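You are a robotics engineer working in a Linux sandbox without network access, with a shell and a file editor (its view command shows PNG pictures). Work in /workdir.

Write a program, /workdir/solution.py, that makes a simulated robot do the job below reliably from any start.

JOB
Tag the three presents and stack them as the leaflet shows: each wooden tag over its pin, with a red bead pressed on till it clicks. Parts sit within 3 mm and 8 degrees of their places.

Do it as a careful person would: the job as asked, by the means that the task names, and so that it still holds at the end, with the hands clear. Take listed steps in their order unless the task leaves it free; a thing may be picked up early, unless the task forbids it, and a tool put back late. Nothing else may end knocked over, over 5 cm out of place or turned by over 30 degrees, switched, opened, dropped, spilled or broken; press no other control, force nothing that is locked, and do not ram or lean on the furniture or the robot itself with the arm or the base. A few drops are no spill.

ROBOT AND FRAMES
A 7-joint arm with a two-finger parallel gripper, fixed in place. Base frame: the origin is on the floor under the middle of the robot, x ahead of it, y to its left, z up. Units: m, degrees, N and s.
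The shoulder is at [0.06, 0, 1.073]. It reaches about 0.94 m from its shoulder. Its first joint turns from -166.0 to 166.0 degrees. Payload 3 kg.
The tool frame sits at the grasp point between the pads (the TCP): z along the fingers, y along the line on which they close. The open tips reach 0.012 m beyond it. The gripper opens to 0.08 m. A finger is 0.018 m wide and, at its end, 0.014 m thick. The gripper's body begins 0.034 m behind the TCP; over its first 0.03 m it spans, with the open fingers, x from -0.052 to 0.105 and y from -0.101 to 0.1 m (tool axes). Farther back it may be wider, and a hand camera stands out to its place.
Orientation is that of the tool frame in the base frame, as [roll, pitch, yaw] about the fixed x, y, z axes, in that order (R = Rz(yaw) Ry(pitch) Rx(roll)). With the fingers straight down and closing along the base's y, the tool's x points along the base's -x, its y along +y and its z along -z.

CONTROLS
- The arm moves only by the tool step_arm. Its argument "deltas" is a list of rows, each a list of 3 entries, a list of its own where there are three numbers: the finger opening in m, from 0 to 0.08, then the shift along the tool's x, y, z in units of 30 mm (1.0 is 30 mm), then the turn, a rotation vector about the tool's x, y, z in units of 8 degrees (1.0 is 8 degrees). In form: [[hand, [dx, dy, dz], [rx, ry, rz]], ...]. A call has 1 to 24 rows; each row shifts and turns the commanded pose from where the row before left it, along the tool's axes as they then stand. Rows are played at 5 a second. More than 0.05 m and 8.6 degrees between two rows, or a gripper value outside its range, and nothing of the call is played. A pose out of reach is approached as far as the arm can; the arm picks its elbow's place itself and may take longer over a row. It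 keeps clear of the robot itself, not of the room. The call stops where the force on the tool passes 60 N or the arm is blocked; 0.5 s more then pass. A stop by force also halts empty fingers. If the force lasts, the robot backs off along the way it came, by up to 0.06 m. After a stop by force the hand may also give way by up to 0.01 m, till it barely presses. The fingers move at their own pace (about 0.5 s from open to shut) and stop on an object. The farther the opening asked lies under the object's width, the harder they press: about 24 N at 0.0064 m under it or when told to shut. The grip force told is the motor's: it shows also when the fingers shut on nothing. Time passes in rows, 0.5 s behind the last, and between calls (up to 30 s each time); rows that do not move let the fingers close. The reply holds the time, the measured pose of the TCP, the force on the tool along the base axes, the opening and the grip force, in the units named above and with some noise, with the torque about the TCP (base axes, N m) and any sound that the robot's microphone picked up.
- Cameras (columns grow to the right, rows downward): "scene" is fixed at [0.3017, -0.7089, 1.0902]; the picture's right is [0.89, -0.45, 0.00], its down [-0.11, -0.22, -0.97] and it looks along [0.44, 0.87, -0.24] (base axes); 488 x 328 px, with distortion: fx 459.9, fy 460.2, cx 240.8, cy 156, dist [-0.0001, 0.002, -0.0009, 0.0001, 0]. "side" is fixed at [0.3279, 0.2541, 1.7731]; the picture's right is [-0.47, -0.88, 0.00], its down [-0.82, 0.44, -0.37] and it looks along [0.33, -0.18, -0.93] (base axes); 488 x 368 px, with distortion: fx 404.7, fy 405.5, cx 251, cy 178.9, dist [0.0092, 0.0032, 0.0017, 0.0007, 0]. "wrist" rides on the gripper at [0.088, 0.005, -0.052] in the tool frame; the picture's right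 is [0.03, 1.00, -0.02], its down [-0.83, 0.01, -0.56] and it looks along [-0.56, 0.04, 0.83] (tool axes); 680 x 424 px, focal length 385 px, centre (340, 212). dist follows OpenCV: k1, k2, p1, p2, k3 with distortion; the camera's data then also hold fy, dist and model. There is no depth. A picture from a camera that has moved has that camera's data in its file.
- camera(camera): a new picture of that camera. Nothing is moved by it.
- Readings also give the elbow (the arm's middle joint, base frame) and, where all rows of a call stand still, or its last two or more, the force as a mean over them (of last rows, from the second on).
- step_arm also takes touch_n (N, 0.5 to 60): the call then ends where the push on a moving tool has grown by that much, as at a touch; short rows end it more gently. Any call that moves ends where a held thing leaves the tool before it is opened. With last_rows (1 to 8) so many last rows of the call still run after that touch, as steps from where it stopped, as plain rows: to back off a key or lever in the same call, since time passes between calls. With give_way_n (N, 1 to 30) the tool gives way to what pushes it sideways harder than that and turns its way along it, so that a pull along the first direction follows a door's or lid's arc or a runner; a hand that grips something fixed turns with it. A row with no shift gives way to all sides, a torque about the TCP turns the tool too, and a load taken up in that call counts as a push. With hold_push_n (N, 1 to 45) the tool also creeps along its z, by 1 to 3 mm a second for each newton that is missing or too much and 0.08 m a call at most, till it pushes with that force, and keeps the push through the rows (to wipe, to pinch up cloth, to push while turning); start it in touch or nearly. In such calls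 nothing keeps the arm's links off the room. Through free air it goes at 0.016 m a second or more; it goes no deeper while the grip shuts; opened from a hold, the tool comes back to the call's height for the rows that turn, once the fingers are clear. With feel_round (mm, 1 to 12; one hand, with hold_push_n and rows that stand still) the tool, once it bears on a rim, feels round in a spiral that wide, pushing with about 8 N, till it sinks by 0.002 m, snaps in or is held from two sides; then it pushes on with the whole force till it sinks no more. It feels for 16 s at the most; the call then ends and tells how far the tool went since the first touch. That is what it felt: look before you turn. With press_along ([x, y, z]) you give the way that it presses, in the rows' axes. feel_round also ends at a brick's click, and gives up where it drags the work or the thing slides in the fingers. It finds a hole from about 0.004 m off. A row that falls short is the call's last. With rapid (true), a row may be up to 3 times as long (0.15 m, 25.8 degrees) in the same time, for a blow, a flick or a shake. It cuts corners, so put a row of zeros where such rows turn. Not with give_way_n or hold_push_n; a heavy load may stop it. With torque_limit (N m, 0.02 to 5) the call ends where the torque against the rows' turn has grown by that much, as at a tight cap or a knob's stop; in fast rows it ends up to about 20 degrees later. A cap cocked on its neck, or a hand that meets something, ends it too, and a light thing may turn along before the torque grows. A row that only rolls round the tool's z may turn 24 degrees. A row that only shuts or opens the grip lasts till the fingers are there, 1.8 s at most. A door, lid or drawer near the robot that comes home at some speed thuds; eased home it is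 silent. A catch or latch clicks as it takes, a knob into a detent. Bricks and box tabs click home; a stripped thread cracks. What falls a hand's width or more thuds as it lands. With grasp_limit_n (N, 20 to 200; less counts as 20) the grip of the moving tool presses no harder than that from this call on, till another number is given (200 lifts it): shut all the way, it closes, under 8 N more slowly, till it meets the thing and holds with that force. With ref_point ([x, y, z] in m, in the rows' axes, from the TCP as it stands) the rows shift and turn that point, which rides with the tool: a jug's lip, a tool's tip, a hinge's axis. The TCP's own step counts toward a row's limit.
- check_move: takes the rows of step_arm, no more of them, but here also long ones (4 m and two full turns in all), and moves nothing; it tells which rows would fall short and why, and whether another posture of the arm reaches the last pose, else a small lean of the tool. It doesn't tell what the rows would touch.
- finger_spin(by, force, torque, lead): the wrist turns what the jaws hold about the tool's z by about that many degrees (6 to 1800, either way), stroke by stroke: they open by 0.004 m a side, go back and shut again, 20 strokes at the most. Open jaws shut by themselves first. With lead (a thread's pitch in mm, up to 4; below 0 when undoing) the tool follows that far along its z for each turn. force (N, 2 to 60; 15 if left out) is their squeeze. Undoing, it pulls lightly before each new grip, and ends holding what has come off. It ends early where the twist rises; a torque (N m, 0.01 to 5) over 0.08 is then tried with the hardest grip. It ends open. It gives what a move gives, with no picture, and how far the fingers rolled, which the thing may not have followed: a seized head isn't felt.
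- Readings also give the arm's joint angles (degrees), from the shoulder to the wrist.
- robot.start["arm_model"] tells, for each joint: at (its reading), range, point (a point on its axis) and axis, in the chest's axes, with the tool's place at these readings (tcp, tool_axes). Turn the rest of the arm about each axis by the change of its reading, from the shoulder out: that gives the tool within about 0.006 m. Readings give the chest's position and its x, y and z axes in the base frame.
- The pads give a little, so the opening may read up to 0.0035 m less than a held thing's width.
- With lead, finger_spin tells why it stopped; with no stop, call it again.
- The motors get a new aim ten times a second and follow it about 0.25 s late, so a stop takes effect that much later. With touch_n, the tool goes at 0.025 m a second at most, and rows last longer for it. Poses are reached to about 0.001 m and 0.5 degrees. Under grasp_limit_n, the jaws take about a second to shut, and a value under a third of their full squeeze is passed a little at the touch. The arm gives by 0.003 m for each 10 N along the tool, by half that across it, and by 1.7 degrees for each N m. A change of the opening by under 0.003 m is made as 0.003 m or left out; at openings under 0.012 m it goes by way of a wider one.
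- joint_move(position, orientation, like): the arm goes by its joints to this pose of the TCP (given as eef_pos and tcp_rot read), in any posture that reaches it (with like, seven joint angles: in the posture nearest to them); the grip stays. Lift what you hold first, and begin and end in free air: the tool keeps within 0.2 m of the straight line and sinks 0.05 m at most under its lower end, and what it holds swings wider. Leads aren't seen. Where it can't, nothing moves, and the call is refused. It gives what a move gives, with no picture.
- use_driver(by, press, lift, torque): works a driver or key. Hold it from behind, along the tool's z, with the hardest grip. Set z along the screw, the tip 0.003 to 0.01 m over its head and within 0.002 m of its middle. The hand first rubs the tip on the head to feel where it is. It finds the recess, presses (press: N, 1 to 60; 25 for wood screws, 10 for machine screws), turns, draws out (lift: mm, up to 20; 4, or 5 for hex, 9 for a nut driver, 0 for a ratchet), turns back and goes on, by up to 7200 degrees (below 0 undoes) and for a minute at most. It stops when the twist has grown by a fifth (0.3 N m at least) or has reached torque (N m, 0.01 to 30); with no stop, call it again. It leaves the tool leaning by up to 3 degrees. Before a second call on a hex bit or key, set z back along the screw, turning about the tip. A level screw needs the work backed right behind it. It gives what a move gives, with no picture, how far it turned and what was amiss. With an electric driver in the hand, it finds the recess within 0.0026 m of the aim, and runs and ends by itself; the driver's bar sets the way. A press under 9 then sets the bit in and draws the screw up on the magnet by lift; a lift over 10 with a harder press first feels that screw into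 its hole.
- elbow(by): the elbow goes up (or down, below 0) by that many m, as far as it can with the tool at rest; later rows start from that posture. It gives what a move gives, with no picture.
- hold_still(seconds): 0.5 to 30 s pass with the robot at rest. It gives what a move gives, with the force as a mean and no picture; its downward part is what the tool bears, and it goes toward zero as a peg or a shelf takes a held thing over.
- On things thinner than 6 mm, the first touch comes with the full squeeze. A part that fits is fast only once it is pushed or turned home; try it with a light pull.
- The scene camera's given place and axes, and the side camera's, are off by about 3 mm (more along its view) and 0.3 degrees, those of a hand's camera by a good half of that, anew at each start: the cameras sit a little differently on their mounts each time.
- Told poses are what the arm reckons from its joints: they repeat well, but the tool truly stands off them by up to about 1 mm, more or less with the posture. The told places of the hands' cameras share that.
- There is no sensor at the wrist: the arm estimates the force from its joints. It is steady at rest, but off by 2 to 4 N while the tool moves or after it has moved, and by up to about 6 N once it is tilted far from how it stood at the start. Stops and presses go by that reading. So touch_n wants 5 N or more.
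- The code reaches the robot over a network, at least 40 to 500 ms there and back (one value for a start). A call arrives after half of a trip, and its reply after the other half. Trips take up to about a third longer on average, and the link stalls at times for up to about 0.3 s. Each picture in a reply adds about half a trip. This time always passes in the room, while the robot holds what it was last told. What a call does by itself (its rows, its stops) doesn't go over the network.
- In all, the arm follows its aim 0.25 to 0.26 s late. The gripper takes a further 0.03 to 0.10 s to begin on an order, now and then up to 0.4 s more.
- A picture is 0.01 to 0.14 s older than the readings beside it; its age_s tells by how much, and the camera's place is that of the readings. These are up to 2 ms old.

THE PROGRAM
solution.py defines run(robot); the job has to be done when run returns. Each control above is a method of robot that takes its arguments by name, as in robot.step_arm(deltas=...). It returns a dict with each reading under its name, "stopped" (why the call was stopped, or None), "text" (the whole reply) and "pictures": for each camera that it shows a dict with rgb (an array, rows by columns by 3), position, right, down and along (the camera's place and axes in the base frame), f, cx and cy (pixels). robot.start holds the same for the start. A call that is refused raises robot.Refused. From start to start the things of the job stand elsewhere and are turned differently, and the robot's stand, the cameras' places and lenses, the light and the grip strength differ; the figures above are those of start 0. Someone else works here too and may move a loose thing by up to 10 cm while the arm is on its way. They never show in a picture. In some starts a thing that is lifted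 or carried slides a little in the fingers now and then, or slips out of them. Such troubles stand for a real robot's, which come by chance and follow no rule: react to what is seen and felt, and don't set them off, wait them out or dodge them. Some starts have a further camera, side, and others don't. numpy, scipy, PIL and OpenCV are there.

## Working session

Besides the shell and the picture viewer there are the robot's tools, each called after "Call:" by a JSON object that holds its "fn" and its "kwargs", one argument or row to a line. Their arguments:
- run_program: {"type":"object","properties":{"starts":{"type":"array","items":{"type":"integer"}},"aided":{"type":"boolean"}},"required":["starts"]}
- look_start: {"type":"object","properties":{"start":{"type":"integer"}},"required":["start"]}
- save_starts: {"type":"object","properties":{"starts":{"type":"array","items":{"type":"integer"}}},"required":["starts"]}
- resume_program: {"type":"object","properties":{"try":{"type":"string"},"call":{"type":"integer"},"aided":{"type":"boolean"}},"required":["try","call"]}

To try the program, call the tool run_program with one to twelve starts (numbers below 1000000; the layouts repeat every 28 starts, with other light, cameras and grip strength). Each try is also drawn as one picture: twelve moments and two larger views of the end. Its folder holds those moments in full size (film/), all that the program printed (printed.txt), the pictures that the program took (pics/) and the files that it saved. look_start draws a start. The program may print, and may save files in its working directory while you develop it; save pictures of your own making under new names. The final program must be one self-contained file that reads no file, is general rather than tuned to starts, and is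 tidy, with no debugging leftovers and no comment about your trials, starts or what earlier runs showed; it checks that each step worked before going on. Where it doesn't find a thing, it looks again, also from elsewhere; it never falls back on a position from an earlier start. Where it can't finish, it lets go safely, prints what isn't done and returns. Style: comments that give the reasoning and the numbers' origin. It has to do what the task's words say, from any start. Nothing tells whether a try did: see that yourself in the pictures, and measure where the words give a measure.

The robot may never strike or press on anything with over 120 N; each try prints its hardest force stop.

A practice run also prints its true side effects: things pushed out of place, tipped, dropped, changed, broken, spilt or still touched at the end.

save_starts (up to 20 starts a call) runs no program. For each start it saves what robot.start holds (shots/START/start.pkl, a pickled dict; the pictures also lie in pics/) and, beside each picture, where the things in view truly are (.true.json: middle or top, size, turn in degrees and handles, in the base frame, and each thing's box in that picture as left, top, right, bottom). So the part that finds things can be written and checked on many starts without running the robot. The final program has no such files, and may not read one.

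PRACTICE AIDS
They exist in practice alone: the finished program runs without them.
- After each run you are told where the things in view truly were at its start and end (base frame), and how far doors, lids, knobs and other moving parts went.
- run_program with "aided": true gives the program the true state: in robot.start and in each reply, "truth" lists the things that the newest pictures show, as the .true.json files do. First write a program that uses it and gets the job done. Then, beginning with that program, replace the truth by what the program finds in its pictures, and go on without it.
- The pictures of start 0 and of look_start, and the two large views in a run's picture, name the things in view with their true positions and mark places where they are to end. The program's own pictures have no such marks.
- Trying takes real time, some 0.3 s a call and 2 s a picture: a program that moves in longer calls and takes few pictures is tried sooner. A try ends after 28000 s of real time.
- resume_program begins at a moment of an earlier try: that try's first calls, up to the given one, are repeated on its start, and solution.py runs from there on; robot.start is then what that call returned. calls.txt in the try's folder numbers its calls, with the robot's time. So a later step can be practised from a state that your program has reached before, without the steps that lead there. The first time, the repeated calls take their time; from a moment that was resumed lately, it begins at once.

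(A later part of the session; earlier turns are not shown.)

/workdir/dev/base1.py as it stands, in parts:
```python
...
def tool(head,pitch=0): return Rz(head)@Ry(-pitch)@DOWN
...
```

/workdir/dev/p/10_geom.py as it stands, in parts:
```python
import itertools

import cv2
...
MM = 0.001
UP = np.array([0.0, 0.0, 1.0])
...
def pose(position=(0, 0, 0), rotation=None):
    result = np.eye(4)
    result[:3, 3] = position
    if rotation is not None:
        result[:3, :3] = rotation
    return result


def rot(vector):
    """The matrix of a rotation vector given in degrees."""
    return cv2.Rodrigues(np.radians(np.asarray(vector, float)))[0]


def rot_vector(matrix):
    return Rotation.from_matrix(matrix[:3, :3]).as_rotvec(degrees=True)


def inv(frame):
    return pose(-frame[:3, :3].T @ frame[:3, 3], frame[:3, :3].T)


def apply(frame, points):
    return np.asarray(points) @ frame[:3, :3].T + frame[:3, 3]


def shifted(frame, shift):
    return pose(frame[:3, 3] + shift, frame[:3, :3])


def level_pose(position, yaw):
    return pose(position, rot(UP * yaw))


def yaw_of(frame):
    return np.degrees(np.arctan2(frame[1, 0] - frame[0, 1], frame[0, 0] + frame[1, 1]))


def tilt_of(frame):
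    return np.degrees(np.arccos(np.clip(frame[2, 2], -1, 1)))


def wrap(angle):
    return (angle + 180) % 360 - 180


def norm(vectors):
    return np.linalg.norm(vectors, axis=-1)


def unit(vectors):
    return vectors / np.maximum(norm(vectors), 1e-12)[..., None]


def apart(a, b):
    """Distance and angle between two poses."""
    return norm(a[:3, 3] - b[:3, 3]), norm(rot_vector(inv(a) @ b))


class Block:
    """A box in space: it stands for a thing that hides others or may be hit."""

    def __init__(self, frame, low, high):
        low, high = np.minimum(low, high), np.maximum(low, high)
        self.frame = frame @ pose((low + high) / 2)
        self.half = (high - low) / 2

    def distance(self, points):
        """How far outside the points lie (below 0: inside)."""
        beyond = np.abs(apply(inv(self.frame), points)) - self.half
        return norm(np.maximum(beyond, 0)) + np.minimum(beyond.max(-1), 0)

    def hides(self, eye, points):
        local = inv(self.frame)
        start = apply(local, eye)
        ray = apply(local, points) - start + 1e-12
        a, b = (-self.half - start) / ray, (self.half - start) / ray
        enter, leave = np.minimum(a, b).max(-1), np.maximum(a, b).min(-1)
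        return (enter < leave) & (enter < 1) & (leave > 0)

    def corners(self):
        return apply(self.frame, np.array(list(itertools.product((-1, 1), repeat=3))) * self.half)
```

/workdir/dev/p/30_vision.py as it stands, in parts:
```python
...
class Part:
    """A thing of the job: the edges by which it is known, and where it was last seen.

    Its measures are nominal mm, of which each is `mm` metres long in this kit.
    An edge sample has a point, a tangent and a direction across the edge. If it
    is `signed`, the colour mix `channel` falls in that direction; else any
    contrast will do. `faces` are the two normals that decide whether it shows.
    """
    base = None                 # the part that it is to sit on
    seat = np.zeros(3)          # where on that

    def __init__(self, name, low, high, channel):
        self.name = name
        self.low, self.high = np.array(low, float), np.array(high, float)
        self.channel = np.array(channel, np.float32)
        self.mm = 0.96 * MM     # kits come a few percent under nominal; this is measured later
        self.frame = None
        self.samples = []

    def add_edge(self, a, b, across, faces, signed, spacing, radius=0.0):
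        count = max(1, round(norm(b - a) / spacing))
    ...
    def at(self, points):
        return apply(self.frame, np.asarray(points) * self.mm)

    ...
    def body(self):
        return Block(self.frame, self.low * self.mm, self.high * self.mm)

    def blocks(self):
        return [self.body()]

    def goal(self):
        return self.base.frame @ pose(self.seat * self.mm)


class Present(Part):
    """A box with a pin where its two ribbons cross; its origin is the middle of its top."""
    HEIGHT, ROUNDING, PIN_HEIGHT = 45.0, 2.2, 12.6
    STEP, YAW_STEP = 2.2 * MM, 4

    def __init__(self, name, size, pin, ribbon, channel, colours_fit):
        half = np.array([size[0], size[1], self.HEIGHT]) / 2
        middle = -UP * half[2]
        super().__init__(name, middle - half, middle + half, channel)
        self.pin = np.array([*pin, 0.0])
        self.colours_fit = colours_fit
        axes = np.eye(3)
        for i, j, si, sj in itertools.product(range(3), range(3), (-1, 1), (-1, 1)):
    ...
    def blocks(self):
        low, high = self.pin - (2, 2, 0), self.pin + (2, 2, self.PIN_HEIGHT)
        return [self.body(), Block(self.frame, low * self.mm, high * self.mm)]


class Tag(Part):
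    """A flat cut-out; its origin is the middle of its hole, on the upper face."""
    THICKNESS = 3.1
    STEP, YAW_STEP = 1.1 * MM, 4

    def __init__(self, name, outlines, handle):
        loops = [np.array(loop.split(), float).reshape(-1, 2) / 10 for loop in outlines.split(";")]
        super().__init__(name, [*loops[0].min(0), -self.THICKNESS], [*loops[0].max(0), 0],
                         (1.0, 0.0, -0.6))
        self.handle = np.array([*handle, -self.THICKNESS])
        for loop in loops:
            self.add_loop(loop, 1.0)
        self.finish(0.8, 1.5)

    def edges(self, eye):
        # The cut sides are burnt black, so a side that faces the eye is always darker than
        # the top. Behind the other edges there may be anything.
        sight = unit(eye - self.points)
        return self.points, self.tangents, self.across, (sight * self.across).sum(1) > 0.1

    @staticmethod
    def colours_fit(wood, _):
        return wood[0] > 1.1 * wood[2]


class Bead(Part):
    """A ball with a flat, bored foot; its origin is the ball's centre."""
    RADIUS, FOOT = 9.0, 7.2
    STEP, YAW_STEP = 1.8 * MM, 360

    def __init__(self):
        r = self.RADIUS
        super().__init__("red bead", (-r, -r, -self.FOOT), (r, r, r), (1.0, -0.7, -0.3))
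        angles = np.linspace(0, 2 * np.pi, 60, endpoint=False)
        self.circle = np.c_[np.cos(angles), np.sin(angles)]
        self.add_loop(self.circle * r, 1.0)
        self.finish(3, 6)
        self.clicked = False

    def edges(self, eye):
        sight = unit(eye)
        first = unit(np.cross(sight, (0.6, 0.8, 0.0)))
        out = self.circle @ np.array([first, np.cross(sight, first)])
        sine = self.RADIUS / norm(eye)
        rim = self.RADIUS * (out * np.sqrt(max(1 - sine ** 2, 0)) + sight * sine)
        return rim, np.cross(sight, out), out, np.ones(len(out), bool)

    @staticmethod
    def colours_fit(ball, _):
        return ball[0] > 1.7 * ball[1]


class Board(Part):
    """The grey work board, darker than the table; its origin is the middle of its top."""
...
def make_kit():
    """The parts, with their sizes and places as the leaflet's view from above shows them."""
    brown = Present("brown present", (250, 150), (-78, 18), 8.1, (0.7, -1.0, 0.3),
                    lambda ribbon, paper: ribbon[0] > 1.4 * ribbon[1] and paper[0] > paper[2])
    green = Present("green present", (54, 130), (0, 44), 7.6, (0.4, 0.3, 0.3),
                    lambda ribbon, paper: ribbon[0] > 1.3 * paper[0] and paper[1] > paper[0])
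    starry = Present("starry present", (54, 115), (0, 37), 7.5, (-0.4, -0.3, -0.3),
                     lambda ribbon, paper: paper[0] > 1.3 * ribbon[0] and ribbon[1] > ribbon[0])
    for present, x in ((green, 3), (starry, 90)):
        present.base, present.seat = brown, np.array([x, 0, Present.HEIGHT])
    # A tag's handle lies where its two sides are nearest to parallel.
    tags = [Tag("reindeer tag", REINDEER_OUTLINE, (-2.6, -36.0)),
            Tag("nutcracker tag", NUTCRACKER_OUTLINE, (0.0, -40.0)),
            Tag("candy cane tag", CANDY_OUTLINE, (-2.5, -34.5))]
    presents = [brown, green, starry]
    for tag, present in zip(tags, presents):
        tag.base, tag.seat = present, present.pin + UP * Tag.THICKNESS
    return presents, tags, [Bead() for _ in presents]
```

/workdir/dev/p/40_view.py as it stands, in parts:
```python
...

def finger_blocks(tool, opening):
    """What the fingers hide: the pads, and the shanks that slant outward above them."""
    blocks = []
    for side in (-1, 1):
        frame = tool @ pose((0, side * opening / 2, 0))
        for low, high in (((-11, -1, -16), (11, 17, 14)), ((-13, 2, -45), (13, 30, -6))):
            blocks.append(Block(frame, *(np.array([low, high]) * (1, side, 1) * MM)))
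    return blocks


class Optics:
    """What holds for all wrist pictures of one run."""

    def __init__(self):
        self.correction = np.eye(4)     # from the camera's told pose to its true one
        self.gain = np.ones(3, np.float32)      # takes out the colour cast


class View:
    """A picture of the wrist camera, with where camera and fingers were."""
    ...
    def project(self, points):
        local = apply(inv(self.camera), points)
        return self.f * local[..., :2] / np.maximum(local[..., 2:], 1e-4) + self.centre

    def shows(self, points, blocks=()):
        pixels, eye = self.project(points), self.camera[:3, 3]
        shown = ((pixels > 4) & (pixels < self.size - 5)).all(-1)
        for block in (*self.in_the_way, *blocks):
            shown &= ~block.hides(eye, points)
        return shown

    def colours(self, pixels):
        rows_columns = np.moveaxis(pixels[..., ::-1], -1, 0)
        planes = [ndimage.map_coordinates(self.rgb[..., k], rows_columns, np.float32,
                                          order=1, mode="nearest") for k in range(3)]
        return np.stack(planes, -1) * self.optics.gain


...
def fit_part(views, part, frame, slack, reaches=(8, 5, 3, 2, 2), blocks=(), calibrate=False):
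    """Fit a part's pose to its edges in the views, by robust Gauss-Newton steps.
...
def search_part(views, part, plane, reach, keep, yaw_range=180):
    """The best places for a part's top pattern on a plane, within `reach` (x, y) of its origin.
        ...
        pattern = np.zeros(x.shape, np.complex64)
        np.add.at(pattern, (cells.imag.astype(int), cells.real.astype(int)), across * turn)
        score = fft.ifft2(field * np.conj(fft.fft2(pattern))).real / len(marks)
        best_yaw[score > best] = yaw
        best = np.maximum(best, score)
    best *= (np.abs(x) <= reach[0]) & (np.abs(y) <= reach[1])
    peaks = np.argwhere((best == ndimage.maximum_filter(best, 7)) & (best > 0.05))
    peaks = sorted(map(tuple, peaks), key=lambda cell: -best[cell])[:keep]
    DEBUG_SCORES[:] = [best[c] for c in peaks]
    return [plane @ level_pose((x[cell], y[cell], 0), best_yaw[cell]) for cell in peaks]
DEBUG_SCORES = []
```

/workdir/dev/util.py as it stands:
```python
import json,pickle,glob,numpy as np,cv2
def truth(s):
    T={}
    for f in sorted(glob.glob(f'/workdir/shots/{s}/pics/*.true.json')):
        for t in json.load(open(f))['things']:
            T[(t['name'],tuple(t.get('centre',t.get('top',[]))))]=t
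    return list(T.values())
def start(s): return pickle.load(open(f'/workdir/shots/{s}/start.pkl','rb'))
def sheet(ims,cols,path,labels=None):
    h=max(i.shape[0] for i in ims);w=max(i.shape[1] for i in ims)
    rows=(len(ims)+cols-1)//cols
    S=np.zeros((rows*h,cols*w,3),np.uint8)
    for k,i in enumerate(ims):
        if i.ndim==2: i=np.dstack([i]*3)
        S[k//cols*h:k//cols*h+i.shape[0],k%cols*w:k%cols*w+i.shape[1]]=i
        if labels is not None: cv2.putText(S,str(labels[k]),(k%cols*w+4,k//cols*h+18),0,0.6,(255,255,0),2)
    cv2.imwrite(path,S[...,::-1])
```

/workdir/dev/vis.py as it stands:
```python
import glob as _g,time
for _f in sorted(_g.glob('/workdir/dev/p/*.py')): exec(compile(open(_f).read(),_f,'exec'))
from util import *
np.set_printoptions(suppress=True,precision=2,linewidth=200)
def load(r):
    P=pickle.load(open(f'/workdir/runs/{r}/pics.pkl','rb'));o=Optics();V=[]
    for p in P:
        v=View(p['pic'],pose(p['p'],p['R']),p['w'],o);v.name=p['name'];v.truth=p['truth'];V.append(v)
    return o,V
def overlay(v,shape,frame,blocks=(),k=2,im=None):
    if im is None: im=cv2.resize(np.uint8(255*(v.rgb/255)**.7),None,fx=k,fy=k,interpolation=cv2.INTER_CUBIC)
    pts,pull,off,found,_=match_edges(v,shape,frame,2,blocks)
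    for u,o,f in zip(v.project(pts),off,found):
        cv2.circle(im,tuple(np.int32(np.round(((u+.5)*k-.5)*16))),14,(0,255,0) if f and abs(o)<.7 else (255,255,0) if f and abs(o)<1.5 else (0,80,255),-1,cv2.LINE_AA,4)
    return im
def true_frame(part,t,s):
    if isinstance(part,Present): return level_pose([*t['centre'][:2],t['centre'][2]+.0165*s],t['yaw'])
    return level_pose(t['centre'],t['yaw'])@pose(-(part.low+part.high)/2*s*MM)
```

```bash
cd /workdir/dev; cat > t11.py <<'E'
from vis import *
import sys
cal=pickle.load(open('cal012.pkl','rb'))
def cols(views,part,frame,blocks):
    sides = []
    for patch in part.patches:
        points = apply(frame, patch * part.mm)
        sides.append(np.vstack([view.colours(view.project(points))[view.shows(points, blocks)] for view in views]))
    return '/'.join(','.join('%d'%x for x in np.median(s,0)) for s in sides) if min(map(len,sides)) else '-'
for r in (113,116,117,118,121,127,129,132,133,135,136,137):
    o,V=load('012_start%d'%r);T=truth(r%28);P,G,Bd=make_kit();br=P[0];b=Board()
    mm,o.correction,br.frame,b.frame=cal[r]
    for p in P+G+Bd+[b]:p.mm=mm
    print(r)
    for p,n,h in zip(P[1:]+G+Bd[:1],('green','starry','rein','nut','candy','bead'),(42,42,11,11,11,6)):
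        t0=time.time();ts=[t for t in T if n in t['name']];W=V[1:3] if len(sys.argv)<2 else V[:4]
        c=search_part(W,p,shifted(b.frame,UP*h*mm),(.48,.26),3 if n!='bead' else 5);L=[]
        for x,sc in zip(c,list(DEBUG_SCORES)):
            f=fit_part(W,p,x,(10,10,8,3,3,5) if n!='bead' else (10,10,8,.01,.01,.01),(5,3,3,2,2),blocks=br.blocks())
            e=min(norm(f.frame[:3,3]-true_frame(p,t,mm*1e3)[:3,3]) for t in ts)
            L.append('%.2f/%.2f%s%s'%(sc,f.score,'c' if colours_fit(W,p,f.frame,br.blocks()) else '','*%.1f %s'%(e*1e3,cols(W,p,f.frame,br.blocks())) if e<.012 else ''))
        print('  ',n,' '.join(L),'%.1fs'%(time.time()-t0))
E
python3 t11.py
```

```text
113
   green 0.83/0.98c*1.5 231,212,216/101,122,111 0.67/0.16c 0.63/0.19c 0.4s
   starry 0.72/0.94c*3.4 91,94,93/239,220,230 0.62/0.13 0.60/0.17 0.4s
   rein 0.52/0.95c*2.9 202,171,143/134,110,82 0.17/0.30c 0.17/0.34 1.2s
   nut 0.47/0.80c*2.0 201,171,139/131,105,77 0.26/0.62c 0.25/0.67c 1.7s
   candy 0.45/0.94c*0.8 195,162,133/137,116,91 0.17/0.49c 0.16/0.53c 1.3s
   bead 0.91/0.50c*5.3 182,50,41/131,129,144 0.90/0.50c*5.6 181,51,42/138,134,150 0.89/0.53c*2.7 171,52,46/138,134,151 0.52/0.77 0.52/0.46 0.1s
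116
   green 0.79/0.95c*1.3 194,185,178/89,107,88 0.70/0.36c 0.60/0.13 0.4s
   starry 0.82/0.95c*6.6 64,73,61/225,215,214 0.70/0.45c 0.65/0.25 0.4s
   rein 0.55/0.95c*0.7 170,145,120/97,82,64 0.16/0.42c 0.15/0.46c 1.4s
   nut 0.53/0.83c*1.5 180,154,123/91,64,42 0.27/0.70c 0.25/0.61c 1.7s
   candy 0.46/0.95c*1.0 172,143,114/91,73,55 0.17/0.63c 0.16/0.60c 1.2s
   bead 0.91/0.40c*7.0 131,31,25/88,89,89 0.90/0.54c 0.88/0.71c*6.1 137,42,38/92,92,92 0.56/0.50 0.56/0.35 0.1s
117
   green 0.85/0.99c*4.7 188,194,184/74,102,80 0.65/0.29c 0.63/0.41c 0.3s
   starry 0.82/0.96c*0.9 68,97,75/216,222,217 0.65/0.43c 0.61/0.33c 0.3s
   rein 0.57/0.96c*1.6 176,167,139/100,98,80 0.19/0.45c 0.19/0.45c 1.1s
   nut 0.53/0.92c*1.7 181,170,136/102,90,60 0.25/0.68c 0.24/0.72c 1.6s
   candy 0.48/0.95c*2.3 170,156,127/100,92,67 0.19/0.65c 0.16/0.52c 1.2s
   bead 0.90/0.71c*3.1 135,33,36/104,120,123 0.90/0.55c*3.2 139,33,35/98,113,115 0.88/0.53c*1.8 153,56,57/138,151,150 0.51/0.60 0.51/0.83 0.1s
118
   green 0.80/0.96c*1.1 179,179,186/83,107,96 0.69/0.09c 0.62/0.17 0.3s
   starry 0.84/0.97c*0.6 50,62,61/179,182,192 0.61/0.27 0.61/0.36 0.3s
   rein 0.45/0.94c*6.2 152,137,113/103,93,75 0.15/0.42 0.15/0.36 1.2s
   nut 0.45/0.85c*0.9 151,137,111/97,85,60 0.25/0.73c 0.25/0.68c 1.5s
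   candy 0.34/0.93c*0.9 144,128,105/101,95,76 0.16/0.65c 0.15/0.47c*6.6 142,124,100/133,117,98 1.3s
   bead 0.90/0.60c*1.5 115,27,25/89,99,109 0.90/0.72c*1.7 113,28,28/96,109,120 0.89/0.62c*1.1 108,25,23/88,99,110 0.52/0.12 0.49/0.82 0.1s
121
   green 0.84/0.99c*1.4 201,194,169/81,103,69 0.72/0.29c 0.64/0.04c 0.4s
   starry 0.87/0.94c*2.4 49,69,43/202,198,179 0.74/0.32c 0.67/0.32c*9.8 51,70,44/201,196,177 0.3s
   rein 0.47/0.88c*1.1 149,132,98/99,86,56 0.15/0.36c 0.15/0.37c 1.3s
   nut 0.42/0.88c*1.3 147,131,95/103,88,55 0.23/0.62c 0.22/0.63c 1.6s
   candy 0.34/0.93c*1.2 128,110,80/100,83,53 0.15/0.58c 0.15/0.65c*11.4 119,104,78/114,103,76 1.2s
   bead 0.87/0.68c*0.6 105,31,22/99,105,95 0.86/0.67c*0.7 104,31,21/105,112,101 0.84/0.65c*0.8 102,32,22/110,116,105 0.54/0.24 0.53/0.00 0.1s
127
   green 0.79/0.97c*1.3 228,215,214/98,119,96 0.65/0.34c 0.62/0.11 0.3s
   starry 0.83/0.96c*1.0 67,81,68/230,217,223 0.64/0.31c 0.62/0.21 0.3s
   rein 0.45/0.89c*2.2 185,162,142/133,122,112 0.16/0.40 0.16/0.42 1.1s
   nut 0.44/0.85c*0.8 180,155,129/119,100,77 0.24/0.59c 0.22/0.59c 1.6s
   candy 0.35/0.91c*1.1 175,148,123/126,107,86 0.14/0.49c 0.14/0.64c 1.4s
   bead 0.90/0.71c*1.0 128,29,26/105,112,120 0.89/0.83c*1.3 136,32,29/114,121,130 0.89/0.85c*5.1 125,28,27/114,121,128 0.54/0.44 0.52/0.50 0.1s
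129
   green 0.76/0.94c*1.6 208,211,202/91,119,98 0.59/0.15 0.57/0.29 0.3s
   starry 0.77/0.94c*1.4 97,105,97/219,219,218 0.69/0.41c 0.62/0.59c 0.3s
   rein 0.33/0.75c*2.5 147,134,116/125,120,109 0.16/0.32 0.16/0.34 1.2s
   nut 0.27/0.83c*2.3 151,134,112/132,119,96 0.18/0.61c 0.17/0.59c 1.6s
   candy 0.23/0.81c*1.3 145,127,108/131,118,99 0.14/0.56c 0.13/0.53c 1.3s
   bead 0.87/0.36c*3.9 132,48,47/97,110,115 0.86/0.59c*1.6 138,50,50/104,116,121 0.84/0.50c*3.3 131,53,53/110,123,128 0.52/0.00 0.51/0.54 0.1s
132
   green 0.57/0.17 0.57/0.12 0.57/0.40c 0.3s
   starry 0.80/0.90c*0.2 107,109,91/229,220,205 0.68/0.43c 0.64/0.03c 0.3s
   rein 0.29/0.81c*0.7 169,149,113/144,136,103 0.17/0.38c 0.14/0.42c 1.2s
   nut 0.31/0.76c*1.5 177,157,115/148,133,91 0.21/0.56c 0.14/0.34c 1.8s
   candy 0.29/0.81c*0.8 174,153,111/145,131,94 0.15/0.65c 0.14/0.52c 1.4s
   bead 0.88/0.37c*2.4 132,35,24/122,129,121 0.85/0.50c*7.1 154,64,53/127,136,126 0.85/0.54c*6.5 165,76,60/166,166,153 0.53/0.50 0.46/1.00 0.1s
133
   green 0.83/0.98c*1.6 200,200,206/84,108,90 0.66/0.47c 0.64/0.27 0.4s
   starry 0.79/0.91c*9.5 70,83,75/205,207,219 0.68/0.34 0.65/0.25 0.3s
   rein 0.47/0.89c*5.7 138,123,101/92,78,61 0.17/0.43 0.16/0.43 1.4s
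   nut 0.47/0.84c*0.4 145,129,104/95,82,59 0.26/0.71c 0.23/0.66c 1.7s
   candy 0.37/0.94c*0.9 139,120,98/94,85,67 0.16/0.59c 0.15/0.61c 1.3s
   bead 0.87/0.92c*5.7 90,26,33/84,94,100 0.79/0.79c*3.2 131,63,72/150,156,159 0.78/0.93c 0.57/0.79 0.51/0.50 0.1s
135
   green 0.81/0.93c*1.5 254,253,252/117,155,137 0.61/0.13c 0.61/0.12c 0.3s
   starry 0.84/0.98c*1.0 85,116,104/254,254,254 0.66/0.53c 0.65/0.30c 0.3s
   rein 0.44/0.88c*4.9 197,174,149/150,137,120 0.19/0.36 0.16/0.40 1.3s
   nut 0.39/0.78c*2.5 203,179,152/148,129,101 0.23/0.60c 0.21/0.68c 1.6s
   candy 0.45/0.94c*1.9 200,173,148/137,125,102 0.19/0.57c 0.16/0.55c 1.2s
   bead 0.88/0.59c*1.4 141,44,46/124,132,148 0.85/0.73c*3.6 129,42,42/126,134,149 0.84/0.63c*0.7 137,47,48/122,132,147 0.59/0.50 0.48/0.12 0.1s
136
   green 0.76/0.96c*1.8 240,238,245/132,157,134 0.64/0.27c 0.63/0.13c 0.3s
   starry 0.85/0.98c*2.0 77,106,86/254,254,254 0.69/0.27c 0.63/0.58c 0.3s
   rein 0.44/0.93c*4.4 182,161,135/135,114,88 0.16/0.39 0.15/0.34 1.2s
   nut 0.39/0.80c*1.6 188,167,139/134,111,82 0.24/0.59c 0.20/0.65c 1.7s
   candy 0.36/0.91c*1.9 186,161,133/141,124,99 0.16/0.63c 0.14/0.49c 1.3s
   bead 0.89/0.36c*0.9 173,45,45/146,149,156 0.85/0.61c 0.84/0.58c 0.48/0.81 0.47/0.50 0.1s
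137
   green 0.80/0.88c*1.7 220,221,215/89,114,92 0.69/0.36c 0.58/0.19c 0.4s
   starry 0.71/0.92c*2.8 111,118,113/228,230,231 0.60/0.23c 0.59/0.21c 0.3s
   rein 0.31/0.84c*1.2 177,160,127/152,138,108 0.16/0.44 0.16/0.36 1.4s
   nut 0.29/0.76c*1.3 174,159,125/146,137,104 0.21/0.66c 0.21/0.64c 2.0s
   candy 0.25/0.84c*0.6 166,149,117/147,137,107 0.13/0.46c 0.12/0.52c 1.3s
   bead 0.88/0.55c*0.4 136,46,62/117,131,135 0.87/0.60c*0.9 140,47,62/121,134,140 0.81/0.88c*11.2 134,65,77/207,213,217 0.52/0.77 0.47/1.00 0.1s
```

```bash
cd /workdir/dev; cat > t12.py <<'E'
from vis import *
import sys
cal=pickle.load(open('cal012.pkl','rb'));ims=[];E={}
for r in (113,116,117,118,121,127,129,132,133,135,136,137):
    o,V=load('012_start%d'%r);T=truth(r%28);P,G,Bd=make_kit();br=P[0];b=Board()
    mm,o.correction,br.frame,b.frame=cal[r]
    for p in P+G+Bd+[b]:p.mm=mm
    p=Bd[0]
    for v in V:
        if 'bead' not in v.name: continue
        t=min([t for t in T if 'bead' in t['name']],key=lambda t:norm(v.project(np.array(t['centre']))-(340,180)))
        F=pose([*t['centre'][:2],b.frame[2,3]+7.2*mm+(t['foot_top_z'][0]-T[0]['foot_top_z'][0])])
        for ch in ((1,-.7,-.3),(.6,-.7,-.3),(.3,-.7,-.3),(0,-.7,-.3)):
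            p.channel=np.float32(ch)
            f=fit_part([v],p,F,(10,10,.01,.01,.01,.01),(5,3,3,2,2));g=fit_part([v],p,F,(50,50,50,.01,.01,.01),(5,3,3,2,2))
            E.setdefault(ch,[]).append([*((f.frame-F)[:3,3]@v.tool[:3,:3])[:2]*1e3,f.score,(g.frame-F)[2,3]*1e3,g.score])
            if ch[0]==.3:
                u=np.int32(v.project(F[:3,3]));ims.append(overlay(v,p,f.frame,k=4)[(u[1]-22)*4:(u[1]+22)*4,(u[0]-22)*4:(u[0]+22)*4])
for ch,e in E.items(): print(ch,np.mean(e,0),np.std(e,0),np.min(e,0))
sheet(ims,9,'../v/a.png')
E
python3 t12.py
```

```text
(1, -0.7, -0.3) [-0.43 -0.12  0.79  0.49  0.78] [0.51 0.43 0.14 8.28 0.15] [ -1.33  -1.07   0.5  -26.04   0.5 ]
(0.6, -0.7, -0.3) [-0.31 -0.09  0.89 -0.58  0.89] [0.48 0.43 0.1  3.28 0.1 ] [ -1.21  -1.02   0.53 -14.19   0.56]
(0.3, -0.7, -0.3) [-0.23 -0.06  0.92 -2.01  0.92] [0.5  0.43 0.11 2.4  0.1 ] [-1.16 -0.99  0.7  -9.02  0.7 ]
(0, -0.7, -0.3) [-0.14 -0.    0.88 -2.87  0.88] [0.51 0.44 0.12 2.38 0.12] [-1.03 -0.97  0.59 -8.43  0.59]
```

View /workdir/v/a.png

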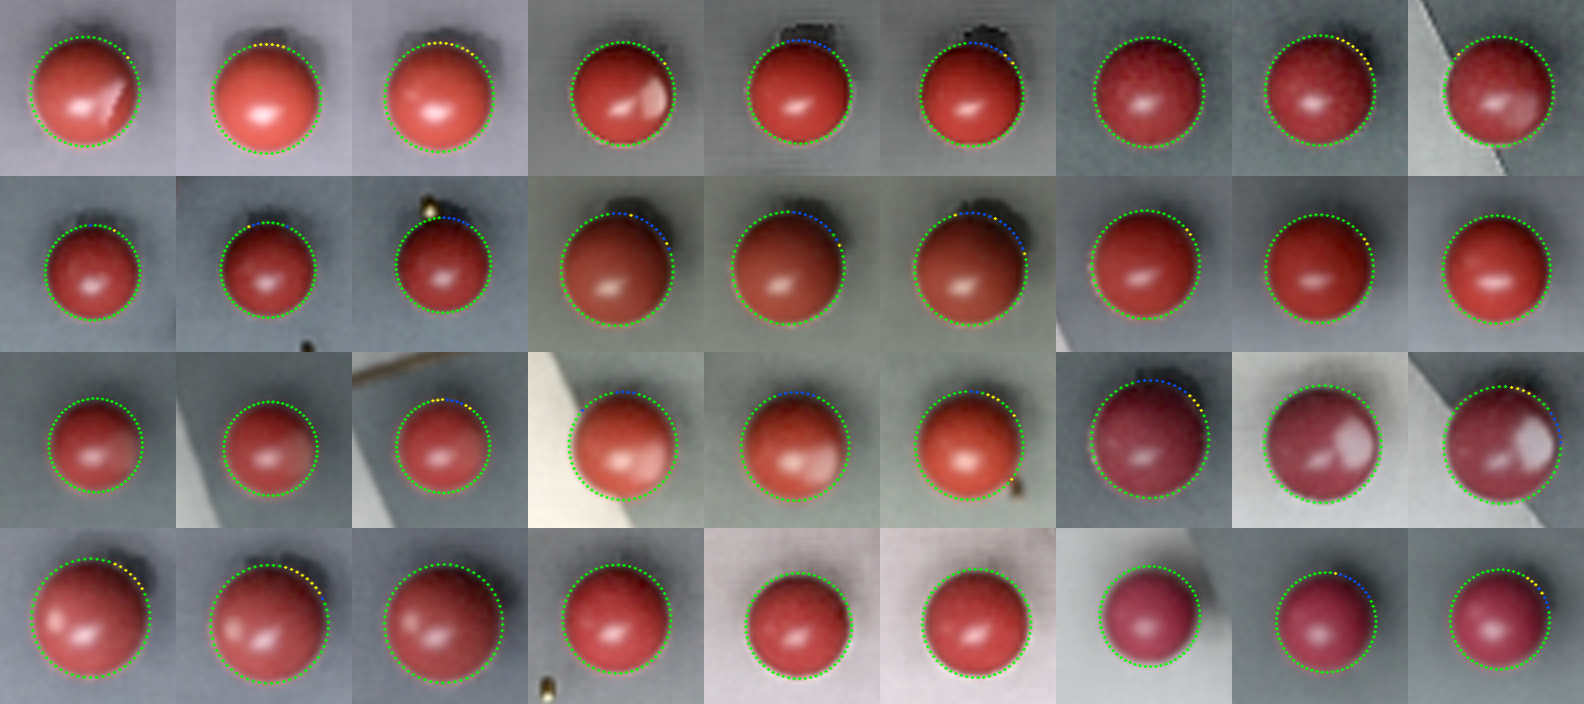

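```bash
cd /workdir/dev; mkdir -p old/p2; cp p/*.py old/p2/
python3 - <<'E'
import re
g=open('p/10_geom.py').read()
g=g.replace("import itertools\n","import collections\nimport itertools\n")
g=g[:g.index('class Block:')]+'''class Block:
    """A box in space: it stands for a thing that hides others or may be hit."""

    def __init__(self, frame, low, high):
        low, high = np.minimum(low, high), np.maximum(low, high)
        self.frame = frame @ pose((low + high) / 2)
        self.half = (high - low) / 2
        # The upright box round it is what the hand has to stay above.
        self.upright = inv(level_pose(self.frame[:3, 3], yaw_of(frame)))
        self.extent = np.abs(self.upright[:3, :3] @ frame[:3, :3]) @ self.half
        self.top = self.frame[2, 3] + self.extent[2]

    def beside(self, points):
        """How far outside the points lie as seen from above (below 0: inside)."""
        return (np.abs(apply(self.upright, points)) - self.extent)[..., :2].max(-1)

    def hides(self, eye, points):
        local = inv(self.frame)
        start = apply(local, eye)
        ray = apply(local, points) - start + 1e-12
        a, b = (-self.half - start) / ray, (self.half - start) / ray
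        enter, leave = np.minimum(a, b).max(-1), np.maximum(a, b).min(-1)
        return (enter < leave) & (enter < 1) & (leave > 0)

    def surface(self, spacing):
        ticks = [np.linspace(-1, 1, int(np.ceil(2 * half / spacing)) + 1) for half in self.half]
        grid = np.stack(np.meshgrid(*ticks), -1).reshape(-1, 3)
        return apply(self.frame, grid[np.abs(grid).max(1) == 1] * self.half)


def clearance(points, blocks, margin):
    """How far the points could sink till they meet a block, each widened by `margin`."""
    return min((points[block.beside(points) < margin, 2].min(initial=np.inf) - block.top
                for block in blocks), default=np.inf)


'''
open('p/10_geom.py','w').write(g)
E
cat > p/15_hand.py <<'E'
# ---------------------------------------------------------------- the hand

SHOULDER = np.array([0.06, 0.0, 1.073])
FINGERS_DOWN = np.diag([-1.0, 1.0, -1.0])
TIP = 12 * MM               # how far the fingertips reach beyond the TCP
WIDE = 0.08

# Boxes in the tool frame, in mm, from the robot's data and from pictures of the hand:
# palm, housing, rear box, camera with its bracket, and flange.
HAND_BOXES = (((-22, -101, -50), (22, 101, -34)), ((-31, -101, -100), (31, 101, -50)),
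              ((-52, -16, -100), (-28, 16, -45)), ((60, -22, -100), (112, 22, -45)),
              ((-50, -50, -200), (50, 50, -100)))
HAND_POINTS = np.vstack([Block(np.eye(4), *np.array(box) * MM).surface(10 * MM)
                         for box in HAND_BOXES])
# A finger, from its pad's face: the tip, and the shank that slants outward above it.
FINGER_BOXES = (((-9, 0, -8), (9, 14, 12)), ((-11, 0, -16), (11, 21, -9)),
                ((-11, 0, -34), (11, 26, -16)))


def finger_blocks(tool, opening, grow=0):
    grown = np.array(FINGER_BOXES) + np.array([[-1, -0.3, -1], [1, 1, 1]]) * grow
    return [Block(tool @ pose((0, side * opening / 2, 0)), *box * (1, side, 1) * MM)
            for side in (-1, 1) for box in grown]


def finger_points(opening):
    return np.vstack([block.surface(5 * MM) for block in finger_blocks(np.eye(4), opening)])


def azimuth(point):
    return np.degrees(np.arctan2(point[1] - SHOULDER[1], point[0] - SHOULDER[0]))


def radius_of(point):
    return norm((point - SHOULDER)[..., :2])


def outward(point):
    return unit((point - SHOULDER) * (1, 1, 0))


def polar(angle, radius, height):
    return SHOULDER * (1, 1, 0) + rot(UP * angle) @ (radius, 0, height)


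def hand_pose(position, heading, lean=(0, 0, 0)):
    """Fingers down and the camera looking toward `heading`, then turned by `lean`."""
    return pose(position, rot(lean) @ rot(UP * heading) @ FINGERS_DOWN)


def lean_of(tool):
    axis = np.cross(-UP, tool[:3, 2])
    return unit(axis) * np.degrees(np.arctan2(norm(axis), -tool[2, 2]))


TWIST_MIDDLE = 45           # the last joint's range is 164 degrees to each side of this


def twist_of(tool, near=TWIST_MIDDLE):
    """The hand's heading against the arm's direction, counted within 180 degrees of `near`."""
    heading = yaw_of(rot(-lean_of(tool)) @ tool[:3, :3] @ FINGERS_DOWN)
    return near + wrap(heading - azimuth(tool[:3, 3]) - near)


def wrist_of(tool):
    """The wrist's centre: by the arm model, 207 mm behind the TCP and 88 mm off its axis."""
    axis = tool[:3, 2]
    flange = tool[:3, 3] - 0.207 * axis
    away = flange - SHOULDER
    return flange - 0.088 * unit(away - axis * (away @ axis))


def spare_reach(tool):
    """What is left of the 719 mm from the shoulder to the wrist of the stretched arm."""
    return 0.719 - norm(wrist_of(tool) - SHOULDER)


# `pose` is the tool in the part's frame before the fingers shut, `held` the same once the part
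# has come flat against the pads. `kind` is "sides", "pin", or "flat" for a tag lying flat.
Grasp = collections.namedtuple("Grasp", "cost pose held width opening kind")


def grasps_at(point, width, headings, pitches, cost=0.0, rolls=(0,), kind="sides"):
    """Ways to grip with the fingers' lowest corner at `point`. Upright and wide open is best;
    leaning gains reach, and a narrow opening fits between neighbours."""
    for heading, pitch in itertools.product(headings, {0, *pitches, *np.negative(pitches)}):
        slant = np.radians(abs(pitch))
        upright = hand_pose(point + UP * (TIP * np.cos(slant) + 9 * MM * np.sin(slant)), heading)
        held = upright @ pose(rotation=rot((0, pitch, 0)))
        yield Grasp(cost + abs(pitch) / 12 + 1, held, held, width, width + 9 * MM, kind)
        for roll in rolls:
            yield Grasp(cost + abs(pitch) / 12 + abs(roll) / 4,
                        held @ pose(rotation=rot((roll, 0, 0))), held, width, width + 20 * MM, kind)


E
python3 - <<'E'
g=open('/workdir/dev/p/30_vision.py').read()
g=g.replace('''    seat = np.zeros(3)          # where on that
''','''    seat = np.zeros(3)          # where on that
    placed = False              # whether it has been seen there
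    TILT_SLACK = 10             # how freely a fit may turn it
''')
g=g.replace('''    def goal(self):
        return self.base.frame @ pose(self.seat * self.mm)
''','''    def goal(self, turn=0):
        return self.base.frame @ level_pose(self.seat * self.mm, turn)

    def error(self):
        """How far it is from its goal: sideways, in height and in angle."""
        offset = inv(self.goal()) @ self.frame
        return norm(offset[:2, 3]), abs(offset[2, 3]), norm(rot_vector(offset))

    def in_place(self, lenience=1.0):
        return all(np.array(self.error()) < np.array(self.TOLERANCE) * lenience)
''')
g=g.replace('''    STEP, YAW_STEP = 2.2 * MM, 4
''','''    STEP, YAW_STEP, MIN_SCORE = 2.2 * MM, 4, 0.62
    TOLERANCE = 1.5 * MM, 2 * MM, 2.5
    TURNS = (0,)
''')
g=g.replace('''        return [self.body(), Block(self.frame, low * self.mm, high * self.mm)]
''','''        return [self.body(), Block(self.frame, low * self.mm, high * self.mm)]

    def grasps(self):
        # With the tips 20 mm deep, the shanks stay above a neighbour of the same height.
        return [grasp for along in (0, -20, 20, -40, 40)
                for grasp in grasps_at(np.array([0, along, -20]) * MM, 2 * self.high[0] * self.mm,
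                                       (-90, 90), (10, 20, 30, 40), abs(along) / 25,
                                       (0, -7, 7, -14, 14))]

    def pin_grasps(self):
        return list(grasps_at(self.pin * self.mm + UP * 1.5 * MM, 3 * self.mm, range(0, 360, 15),
                              (15, 25, 35, 45), 8.0, kind="pin"))
''')
g=g.replace('''    STEP, YAW_STEP = 1.1 * MM, 4
''','''    STEP, YAW_STEP, MIN_SCORE = 1.1 * MM, 4, 0.72
    TOLERANCE = 1.8 * MM, 2 * MM, 4.5       # the hole has 1 mm of play round the pin
    TURNS = (0,)
''')
g=g.replace('''        self.handle = np.array([*handle, -self.THICKNESS])
''','''        self.handle = np.array([*handle, -self.THICKNESS])
        self.width = np.ptp(loops[0][np.abs(loops[0][:, 1] - handle[1]) < 10, 0])
''')
g=g.replace('''    @staticmethod
    def colours_fit(wood, _):''','''    def grasps(self):
        # The camera goes on the hole's side, so that it sees hole and pin together.
        handle, width = self.handle * self.mm, self.width * self.mm
        return [*grasps_at(handle - UP * 3 * MM, width, (-90,), (5, 10, 15, 20, 30), 0, (0, -6, 6)),
                *grasps_at(handle + UP * 0.6 * MM, width, (-90,), (5, 10, 20), 4, (0, -3, 3), "flat")]

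    @staticmethod
    def colours_fit(wood, _):''')
g=g.replace('''    STEP, YAW_STEP = 1.8 * MM, 360
''','''    CLICK_WAY = 1.5             # it slides freely on its pin but for this last stretch
    STEP, YAW_STEP, MIN_SCORE = 1.8 * MM, 360, 0.55
    TOLERANCE = 2 * MM, 3 * MM, 360
    TURNS = range(0, 360, 30)
    TILT_SLACK = 0.001
''').replace("(r, r, r), (1.0, -0.7, -0.3))","(r, r, r), (0.5, -0.7, -0.3))")
g=g.replace('''    @staticmethod
    def colours_fit(ball, _):
        return ball[0] > 1.7 * ball[1]''','''    def grasps(self):
        return list(grasps_at(UP * (2 * MM - self.FOOT * self.mm), 2 * self.RADIUS * self.mm,
                              self.TURNS, (15, 30, 40)))

    @staticmethod
    def colours_fit(ball, _):
        return ball[0] > 1.6 * ball[1]''')
g=g.replace('''    for tag, present in zip(tags, presents):
        tag.base, tag.seat = present, present.pin + UP * Tag.THICKNESS
    return presents, tags, [Bead() for _ in presents]
''','''    beads = [Bead() for _ in presents]
    for present, tag, bead in zip(presents, tags, beads):
        tag.base, tag.seat = present, present.pin + UP * Tag.THICKNESS
        bead.base, bead.seat = present, tag.seat + UP * Bead.FOOT
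    return presents, tags, beads
''')
open('/workdir/dev/p/30_vision.py','w').write(g)
g=open('/workdir/dev/p/40_view.py').read()
g=g[:g.index('def finger_blocks')]+g[g.index('class Optics'):]
g=g.replace("        self.gain = np.ones(3, np.float32)      # takes out the colour cast\n","").replace(" * self.optics.gain","").replace("finger_blocks(tool, opening)","finger_blocks(tool, opening, grow=3)")
g=g.replace("    DEBUG_SCORES[:] = [best[c] for c in peaks]\n","").replace("DEBUG_SCORES = []\n","")
open('/workdir/dev/p/40_view.py','w').write(g)
E
cat > p/50_arm.py <<'E'
# ---------------------------------------------------------------- the arm

class Arm:
    """Moves to absolute poses. The robot's rows add to its last aim, so that is tracked."""

    def __init__(self, robot):
        self.robot = robot
        self.optics = Optics()
        self.opening = WIDE
        self.clicks = 0
        self.read(robot.start)
        self.aim = self.tool
        first = View(robot.start["pictures"]["wrist"], self.tool, WIDE, self.optics)
        self.mount = inv(self.tool) @ first.told

    def read(self, reply):
        self.tool = pose(reply["eef_pos"],
                         Rotation.from_euler("xyz", reply["tcp_rot"], degrees=True).as_matrix())
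        self.joints = reply["joint angles"]
        self.width = reply["gripper_width"]
        self.force = np.array(reply.get("mean force", reply["force"]))
        self.clicks += any(word in str(reply.get("heard")) for word in ("snap", "click"))

    def move(self, *targets, stride=0.04, rest=0, **options):
        """Go straight through the poses, `stride` m a row; tells why it stopped, if it did."""
        rows = []
        for target in targets:
            start = self.aim
            way, turn = target[:3, 3] - start[:3, 3], rot_vector(inv(start) @ target)
            count = int(max(norm(way) / stride, norm(turn) / 8)) + 1
            for k in range(count):
                step = way / count @ start[:3, :3] @ rot(turn * k / count)
                rows.append([self.opening, (step / 0.03).tolist(), (turn / count / 8).tolist()])
            self.aim = target
        rows += [[self.opening, [0, 0, 0], [0, 0, 0]]] * rest
        for first in range(0, len(rows), 24):
            reply = self.robot.step_arm(deltas=rows[first:first + 24], **options)
            self.read(reply)
            if reply["stopped"]:
                self.aim = self.tool
                return reply["stopped"]
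        return None

    def rise(self, height):
        return self.move(shifted(self.aim, UP * height), stride=0.015)

    def sink(self, depth, stride=4 * MM, force=8):
        """Go down till `depth` or a touch. The force reading drifts by up to 4 N on the way."""
        return self.move(shifted(self.aim, -UP * depth), stride=stride, touch_n=force)

    def settle(self, target, tolerance, point=(0, 0, 0)):
        """Bring a point of the tool frame to where it is at `target`, as seen from above.

        The joints stick and slip by about 0.4 mm, so this may take several steps.
        """
        self.aim = self.tool
        self.move(target, stride=0.01, rest=1)
        for _ in range(8):
            error = apply(target, point) - apply(self.tool, point)
            if norm(error[:2]) < tolerance:
                break
            self.move(shifted(self.aim, 0.8 * error), rest=1)
        self.aim = self.tool

    def grip(self, opening):
        self.opening = float(np.clip(opening, 0, WIDE))
        self.move(rest=2)

    def look(self):
        picture = self.robot.camera(camera="wrist")["pictures"]["wrist"]
        return View(picture, self.tool, self.width, self.optics)

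    def sweep(self, target):
        """Poses on an arc round the base to `target`; the hand never turns across its stop."""
        now = twist_of(self.tool, -self.joints[6])
        then = twist_of(target, now)
        # Swinging the elbow lets the hand go some degrees past 180 from the middle of its
        # range, which saves a whole turn for a small correction.
        if abs(then - now) > 25 or abs(then - TWIST_MIDDLE) > 188:
            then = twist_of(target)
        start, end = ([azimuth(tool[:3, 3]), radius_of(tool[:3, 3]), tool[2, 3], twist,
                       *lean_of(tool)] for tool, twist in ((self.tool, now), (target, then)))
        change = np.subtract(end, start)
        way = norm([np.radians(change[0]) * max(start[1], end[1]), *change[1:3]])
        turn = norm([change[0] + change[3], *change[4:]])
        count = int(max(way / 0.036, turn / 7.5)) + 2
        return [hand_pose(polar(*k[:3]), k[0] + k[3], k[4:]) for k in np.linspace(start, end, count)]

    def view_pose(self, point, distance, heading):
        """An upright pose with `point` in the middle of what the fingers leave of the picture."""
        tool = hand_pose((0, 0, 0), heading)
        tool = shifted(tool, point - apply(tool @ self.mount, np.array([0, -0.08, 1]) * distance))
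        while spare_reach(tool) < 0.02 and radius_of(tool[:3, 3]) > 0.5:
            tool = shifted(tool, -0.01 * outward(tool[:3, 3]))
        return shifted(tool, outward(tool[:3, 3]) * max(0, 0.33 - radius_of(tool[:3, 3])))


E
cat > p/60_scene.py <<'E'
# ---------------------------------------------------------------- the scene

class Scene:
    """What is known of the things on the table, and what follows from it for the hand."""

    def __init__(self):
        self.presents, self.tags, self.beads = make_kit()
        self.parts = self.presents + self.tags + self.beads     # in the leaflet's order
        self.brown = self.presents[0]
        self.board = Board()
        self.stands = []        # the blocks on which the tags are laid out

    def load_of(self, part):
        """The part and all that sits on it."""
        riders = [rider for rider in self.parts if rider.base is part and rider.placed]
        return [part] + [each for rider in riders for each in self.load_of(rider)]

    def update(self, part, frame):
        for rider in self.load_of(part)[1:]:
            rider.frame = frame @ inv(part.frame) @ rider.frame
        part.frame = frame

    def blocks(self, but=()):
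        return [block for part in self.parts if part.frame is not None and part not in but
                for block in part.blocks()]

    def obstacles(self, but=()):
        if self.board.frame is None:
            return self.blocks(but)
        table = Block(self.board.frame, (-2, -2, -0.1), (2, 2, self.board.low[2] * self.board.mm))
        return [table, self.board.body(), *self.stands, *self.blocks(but)]

    def levels_near(self, part, point, reach):
        """The heights of the tops that show from above round `point`."""
        ticks = np.linspace(-reach, reach, 13)
        grid = point + np.array(list(itertools.product(ticks, ticks, [0])))
        tops = [np.where(block.beside(grid) < 0, block.top, 0)
                for block in self.obstacles(self.load_of(part))]
        return np.unique(np.max(tops, 0))

    # ------------------------------------------------------------ seeing

    def best_fit(self, part, view, guesses, depth_slack=20):
        fits = []
        for guess in guesses:
            # What sits on the part hides the same edges wherever the part is.
            known = part.frame
            self.update(part, guess)
            blocks = self.blocks([part])
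            self.update(part, known)
            slack = 20, 20, depth_slack, *[part.TILT_SLACK] * 3
            fit = fit_part([view], part, guess, slack, blocks=blocks)
            trace(part.name, "fit", fit.score, fit.count, fit.frame, colours_fit([view], part, fit.frame, blocks))
            if (fit.count >= 20 and fit.score >= part.MIN_SCORE
                    and colours_fit([view], part, fit.frame, blocks)):
                fits.append(fit)
        return max(fits, key=lambda fit: fit.score, default=None)

    def search(self, part, view, centre, reach, levels):
        """The best fit of a part that lies, turned any way, on one of the levels."""
        guesses = []
        for level in levels:
            plane = level_pose((*centre[:2], level - part.low[2] * part.mm), azimuth(centre))
            guesses += search_part([view], part, plane, (reach, reach), 4)
        # From afar, a bead's size says nothing about its distance.
        return self.best_fit(part, view, guesses, 0.01 if isinstance(part, Bead) else 20)

    def measure(self, part, view, in_hand=False):
        """Update a part that is within 2 cm of where it should be; tells whether it is."""
        fit = self.best_fit(part, view, [part.frame])
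        if fit is None or fit.score < 0.85:
            guesses = search_part([view], part, part.frame, (0.02, 0.02), 3, 24)
            fit = self.best_fit(part, view, [part.frame, *guesses])
        if fit is not None:
            self.update(part, fit.frame)
            if not in_hand:
                self.put_to_rest(part, view)
        return fit is not None

    def put_to_rest(self, part, view):
        """Sharpen a fit by what is known of things at rest: one picture tells little about a
        bead's height, or about the last two degrees of a part's tilt."""
        position = part.frame[:3, 3]
        if isinstance(part, Bead):
            heights = self.levels_near(part, position, 6 * MM) + Bead.FOOT * part.mm
            if part.error()[0] < 5 * MM:
                heights = [part.goal()[2, 3] + (not part.clicked) * Bead.CLICK_WAY * part.mm]
            height = min(heights, key=lambda z: abs(z - position[2]))
            ray = position - view.camera[:3, 3]
            frame = shifted(part.frame, ray * (height - position[2]) / ray[2])
            slack = 5, 5, 0.001, 0.001, 0.001, 0.001
        elif tilt_of(part.frame) < 2.5:
            frame, slack = level_pose(position, yaw_of(part.frame)), (5, 5, 2, 0.001, 0.001, 5)
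        else:
            return
        self.update(part, fit_part([view], part, frame, slack, (3, 2, 2), self.blocks([part])).frame)
        trace(part.name, "rest", part.frame)

    # ------------------------------------------------------------ planning

    def trespass(self, tool):
        """How far the hand reaches out of the work area, where unknown things may stand."""
        if self.board.frame is None:
            return 0.0
        points = apply(tool, np.array([(0, -100, -40), (0, 100, -40), (110, 0, -50)]) * MM)
        outside = [block.beside(points) - 0.06 for block in self.blocks()]
        return max(0.0, np.min([self.board.body().beside(points) - 0.04, *outside], 0).max())

    def room_under(self, tool, opening, part):
        """How far the hand could sink from a pose in which its fingers are round `part`."""
        others = self.obstacles(self.load_of(part))
        wrist = wrist_of(tool)[None] - UP * 0.07        # the arm is about 12 cm thick there
        return min(clearance(apply(tool, finger_points(opening)), others, 2 * MM),
                   clearance(apply(tool, HAND_POINTS), self.obstacles(), 5 * MM) - 1 * MM,
                   clearance(wrist, others, 0.06))

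    def effort(self, tool, opening, part, may_stay_up=0.0):
        """The cost of a pose for taking or leaving a part; infinite if it can't be had."""
        twist = abs(twist_of(tool) - TWIST_MIDDLE)
        # Beyond the wrist's range the elbow has to swing, which costs reach.
        spare = spare_reach(tool) - (12 if twist > 155 else 6) * MM
        if spare < 0:
            return np.inf
        lacking = max(0.0, -self.room_under(tool, opening, part))
        if lacking > may_stay_up:
            return np.inf
        return (twist / 400 + max(0, twist - 140) / 20 + max(0, 1 - spare / 0.015)
                + self.trespass(tool) / 0.02 + lacking / 0.004)

    def best_grasp(self, part, grasps, goals=None):
        """The cheapest grasp with which the part can be taken, and left at one of the goals."""
        best, least = None, np.inf
        for grasp in sorted(grasps, key=lambda grasp: grasp.cost):
            if grasp.cost >= least:
                break
            cost = grasp.cost + self.effort(part.frame @ grasp.pose, grasp.opening, part,
                                            1.5 * MM if grasp.kind == "flat" else 0)
            if goals and cost < least:
                cost += min(self.leaving_effort(part, goal @ grasp.held, grasp.width)
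                            for goal in goals)
            if cost < least:
                best, least = grasp, cost
        return best

    def leaving_effort(self, part, tool, width):
        # A tag that is threaded on its pin may slide down the rest of the way.
        return self.effort(tool, width + RELEASE, part, (8 if isinstance(part, Tag) else 1) * MM)

    def free_place(self, part, held, width):
        """The nearest pose on the board where a held part can be left and easily taken again."""
        board, others = self.board.body(), self.blocks(self.load_of(part)) + self.stands
        outline = Block(np.eye(4), part.low * part.mm, part.high * part.mm).surface(0.015)
        places = []
        for x, y, turn in itertools.product(range(-340, 341, 20), range(-120, 121, 20),
                                            (0, -25, 25, -50, 50)):
            place = level_pose(self.board.at((x, y, -part.low[2])), yaw_of(part.frame) + turn)
            if 0.4 < radius_of(place[:3, 3]) < 0.76:
                places.append((apart(place, part.frame)[0] + abs(turn) * MM, place))
        for _, place in sorted(places, key=lambda entry: entry[0]):
            points = apply(place, outline)
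            if (board.beside(points).max() < -5 * MM and clearance(points, others, 0.025) > 0
                    and self.leaving_effort(part, place @ held, width) < np.inf):
                return place
        return None

    def awkwardness(self, frame):
        """By how much the brown present, if at `frame`, is out of the place for work (else < 0).

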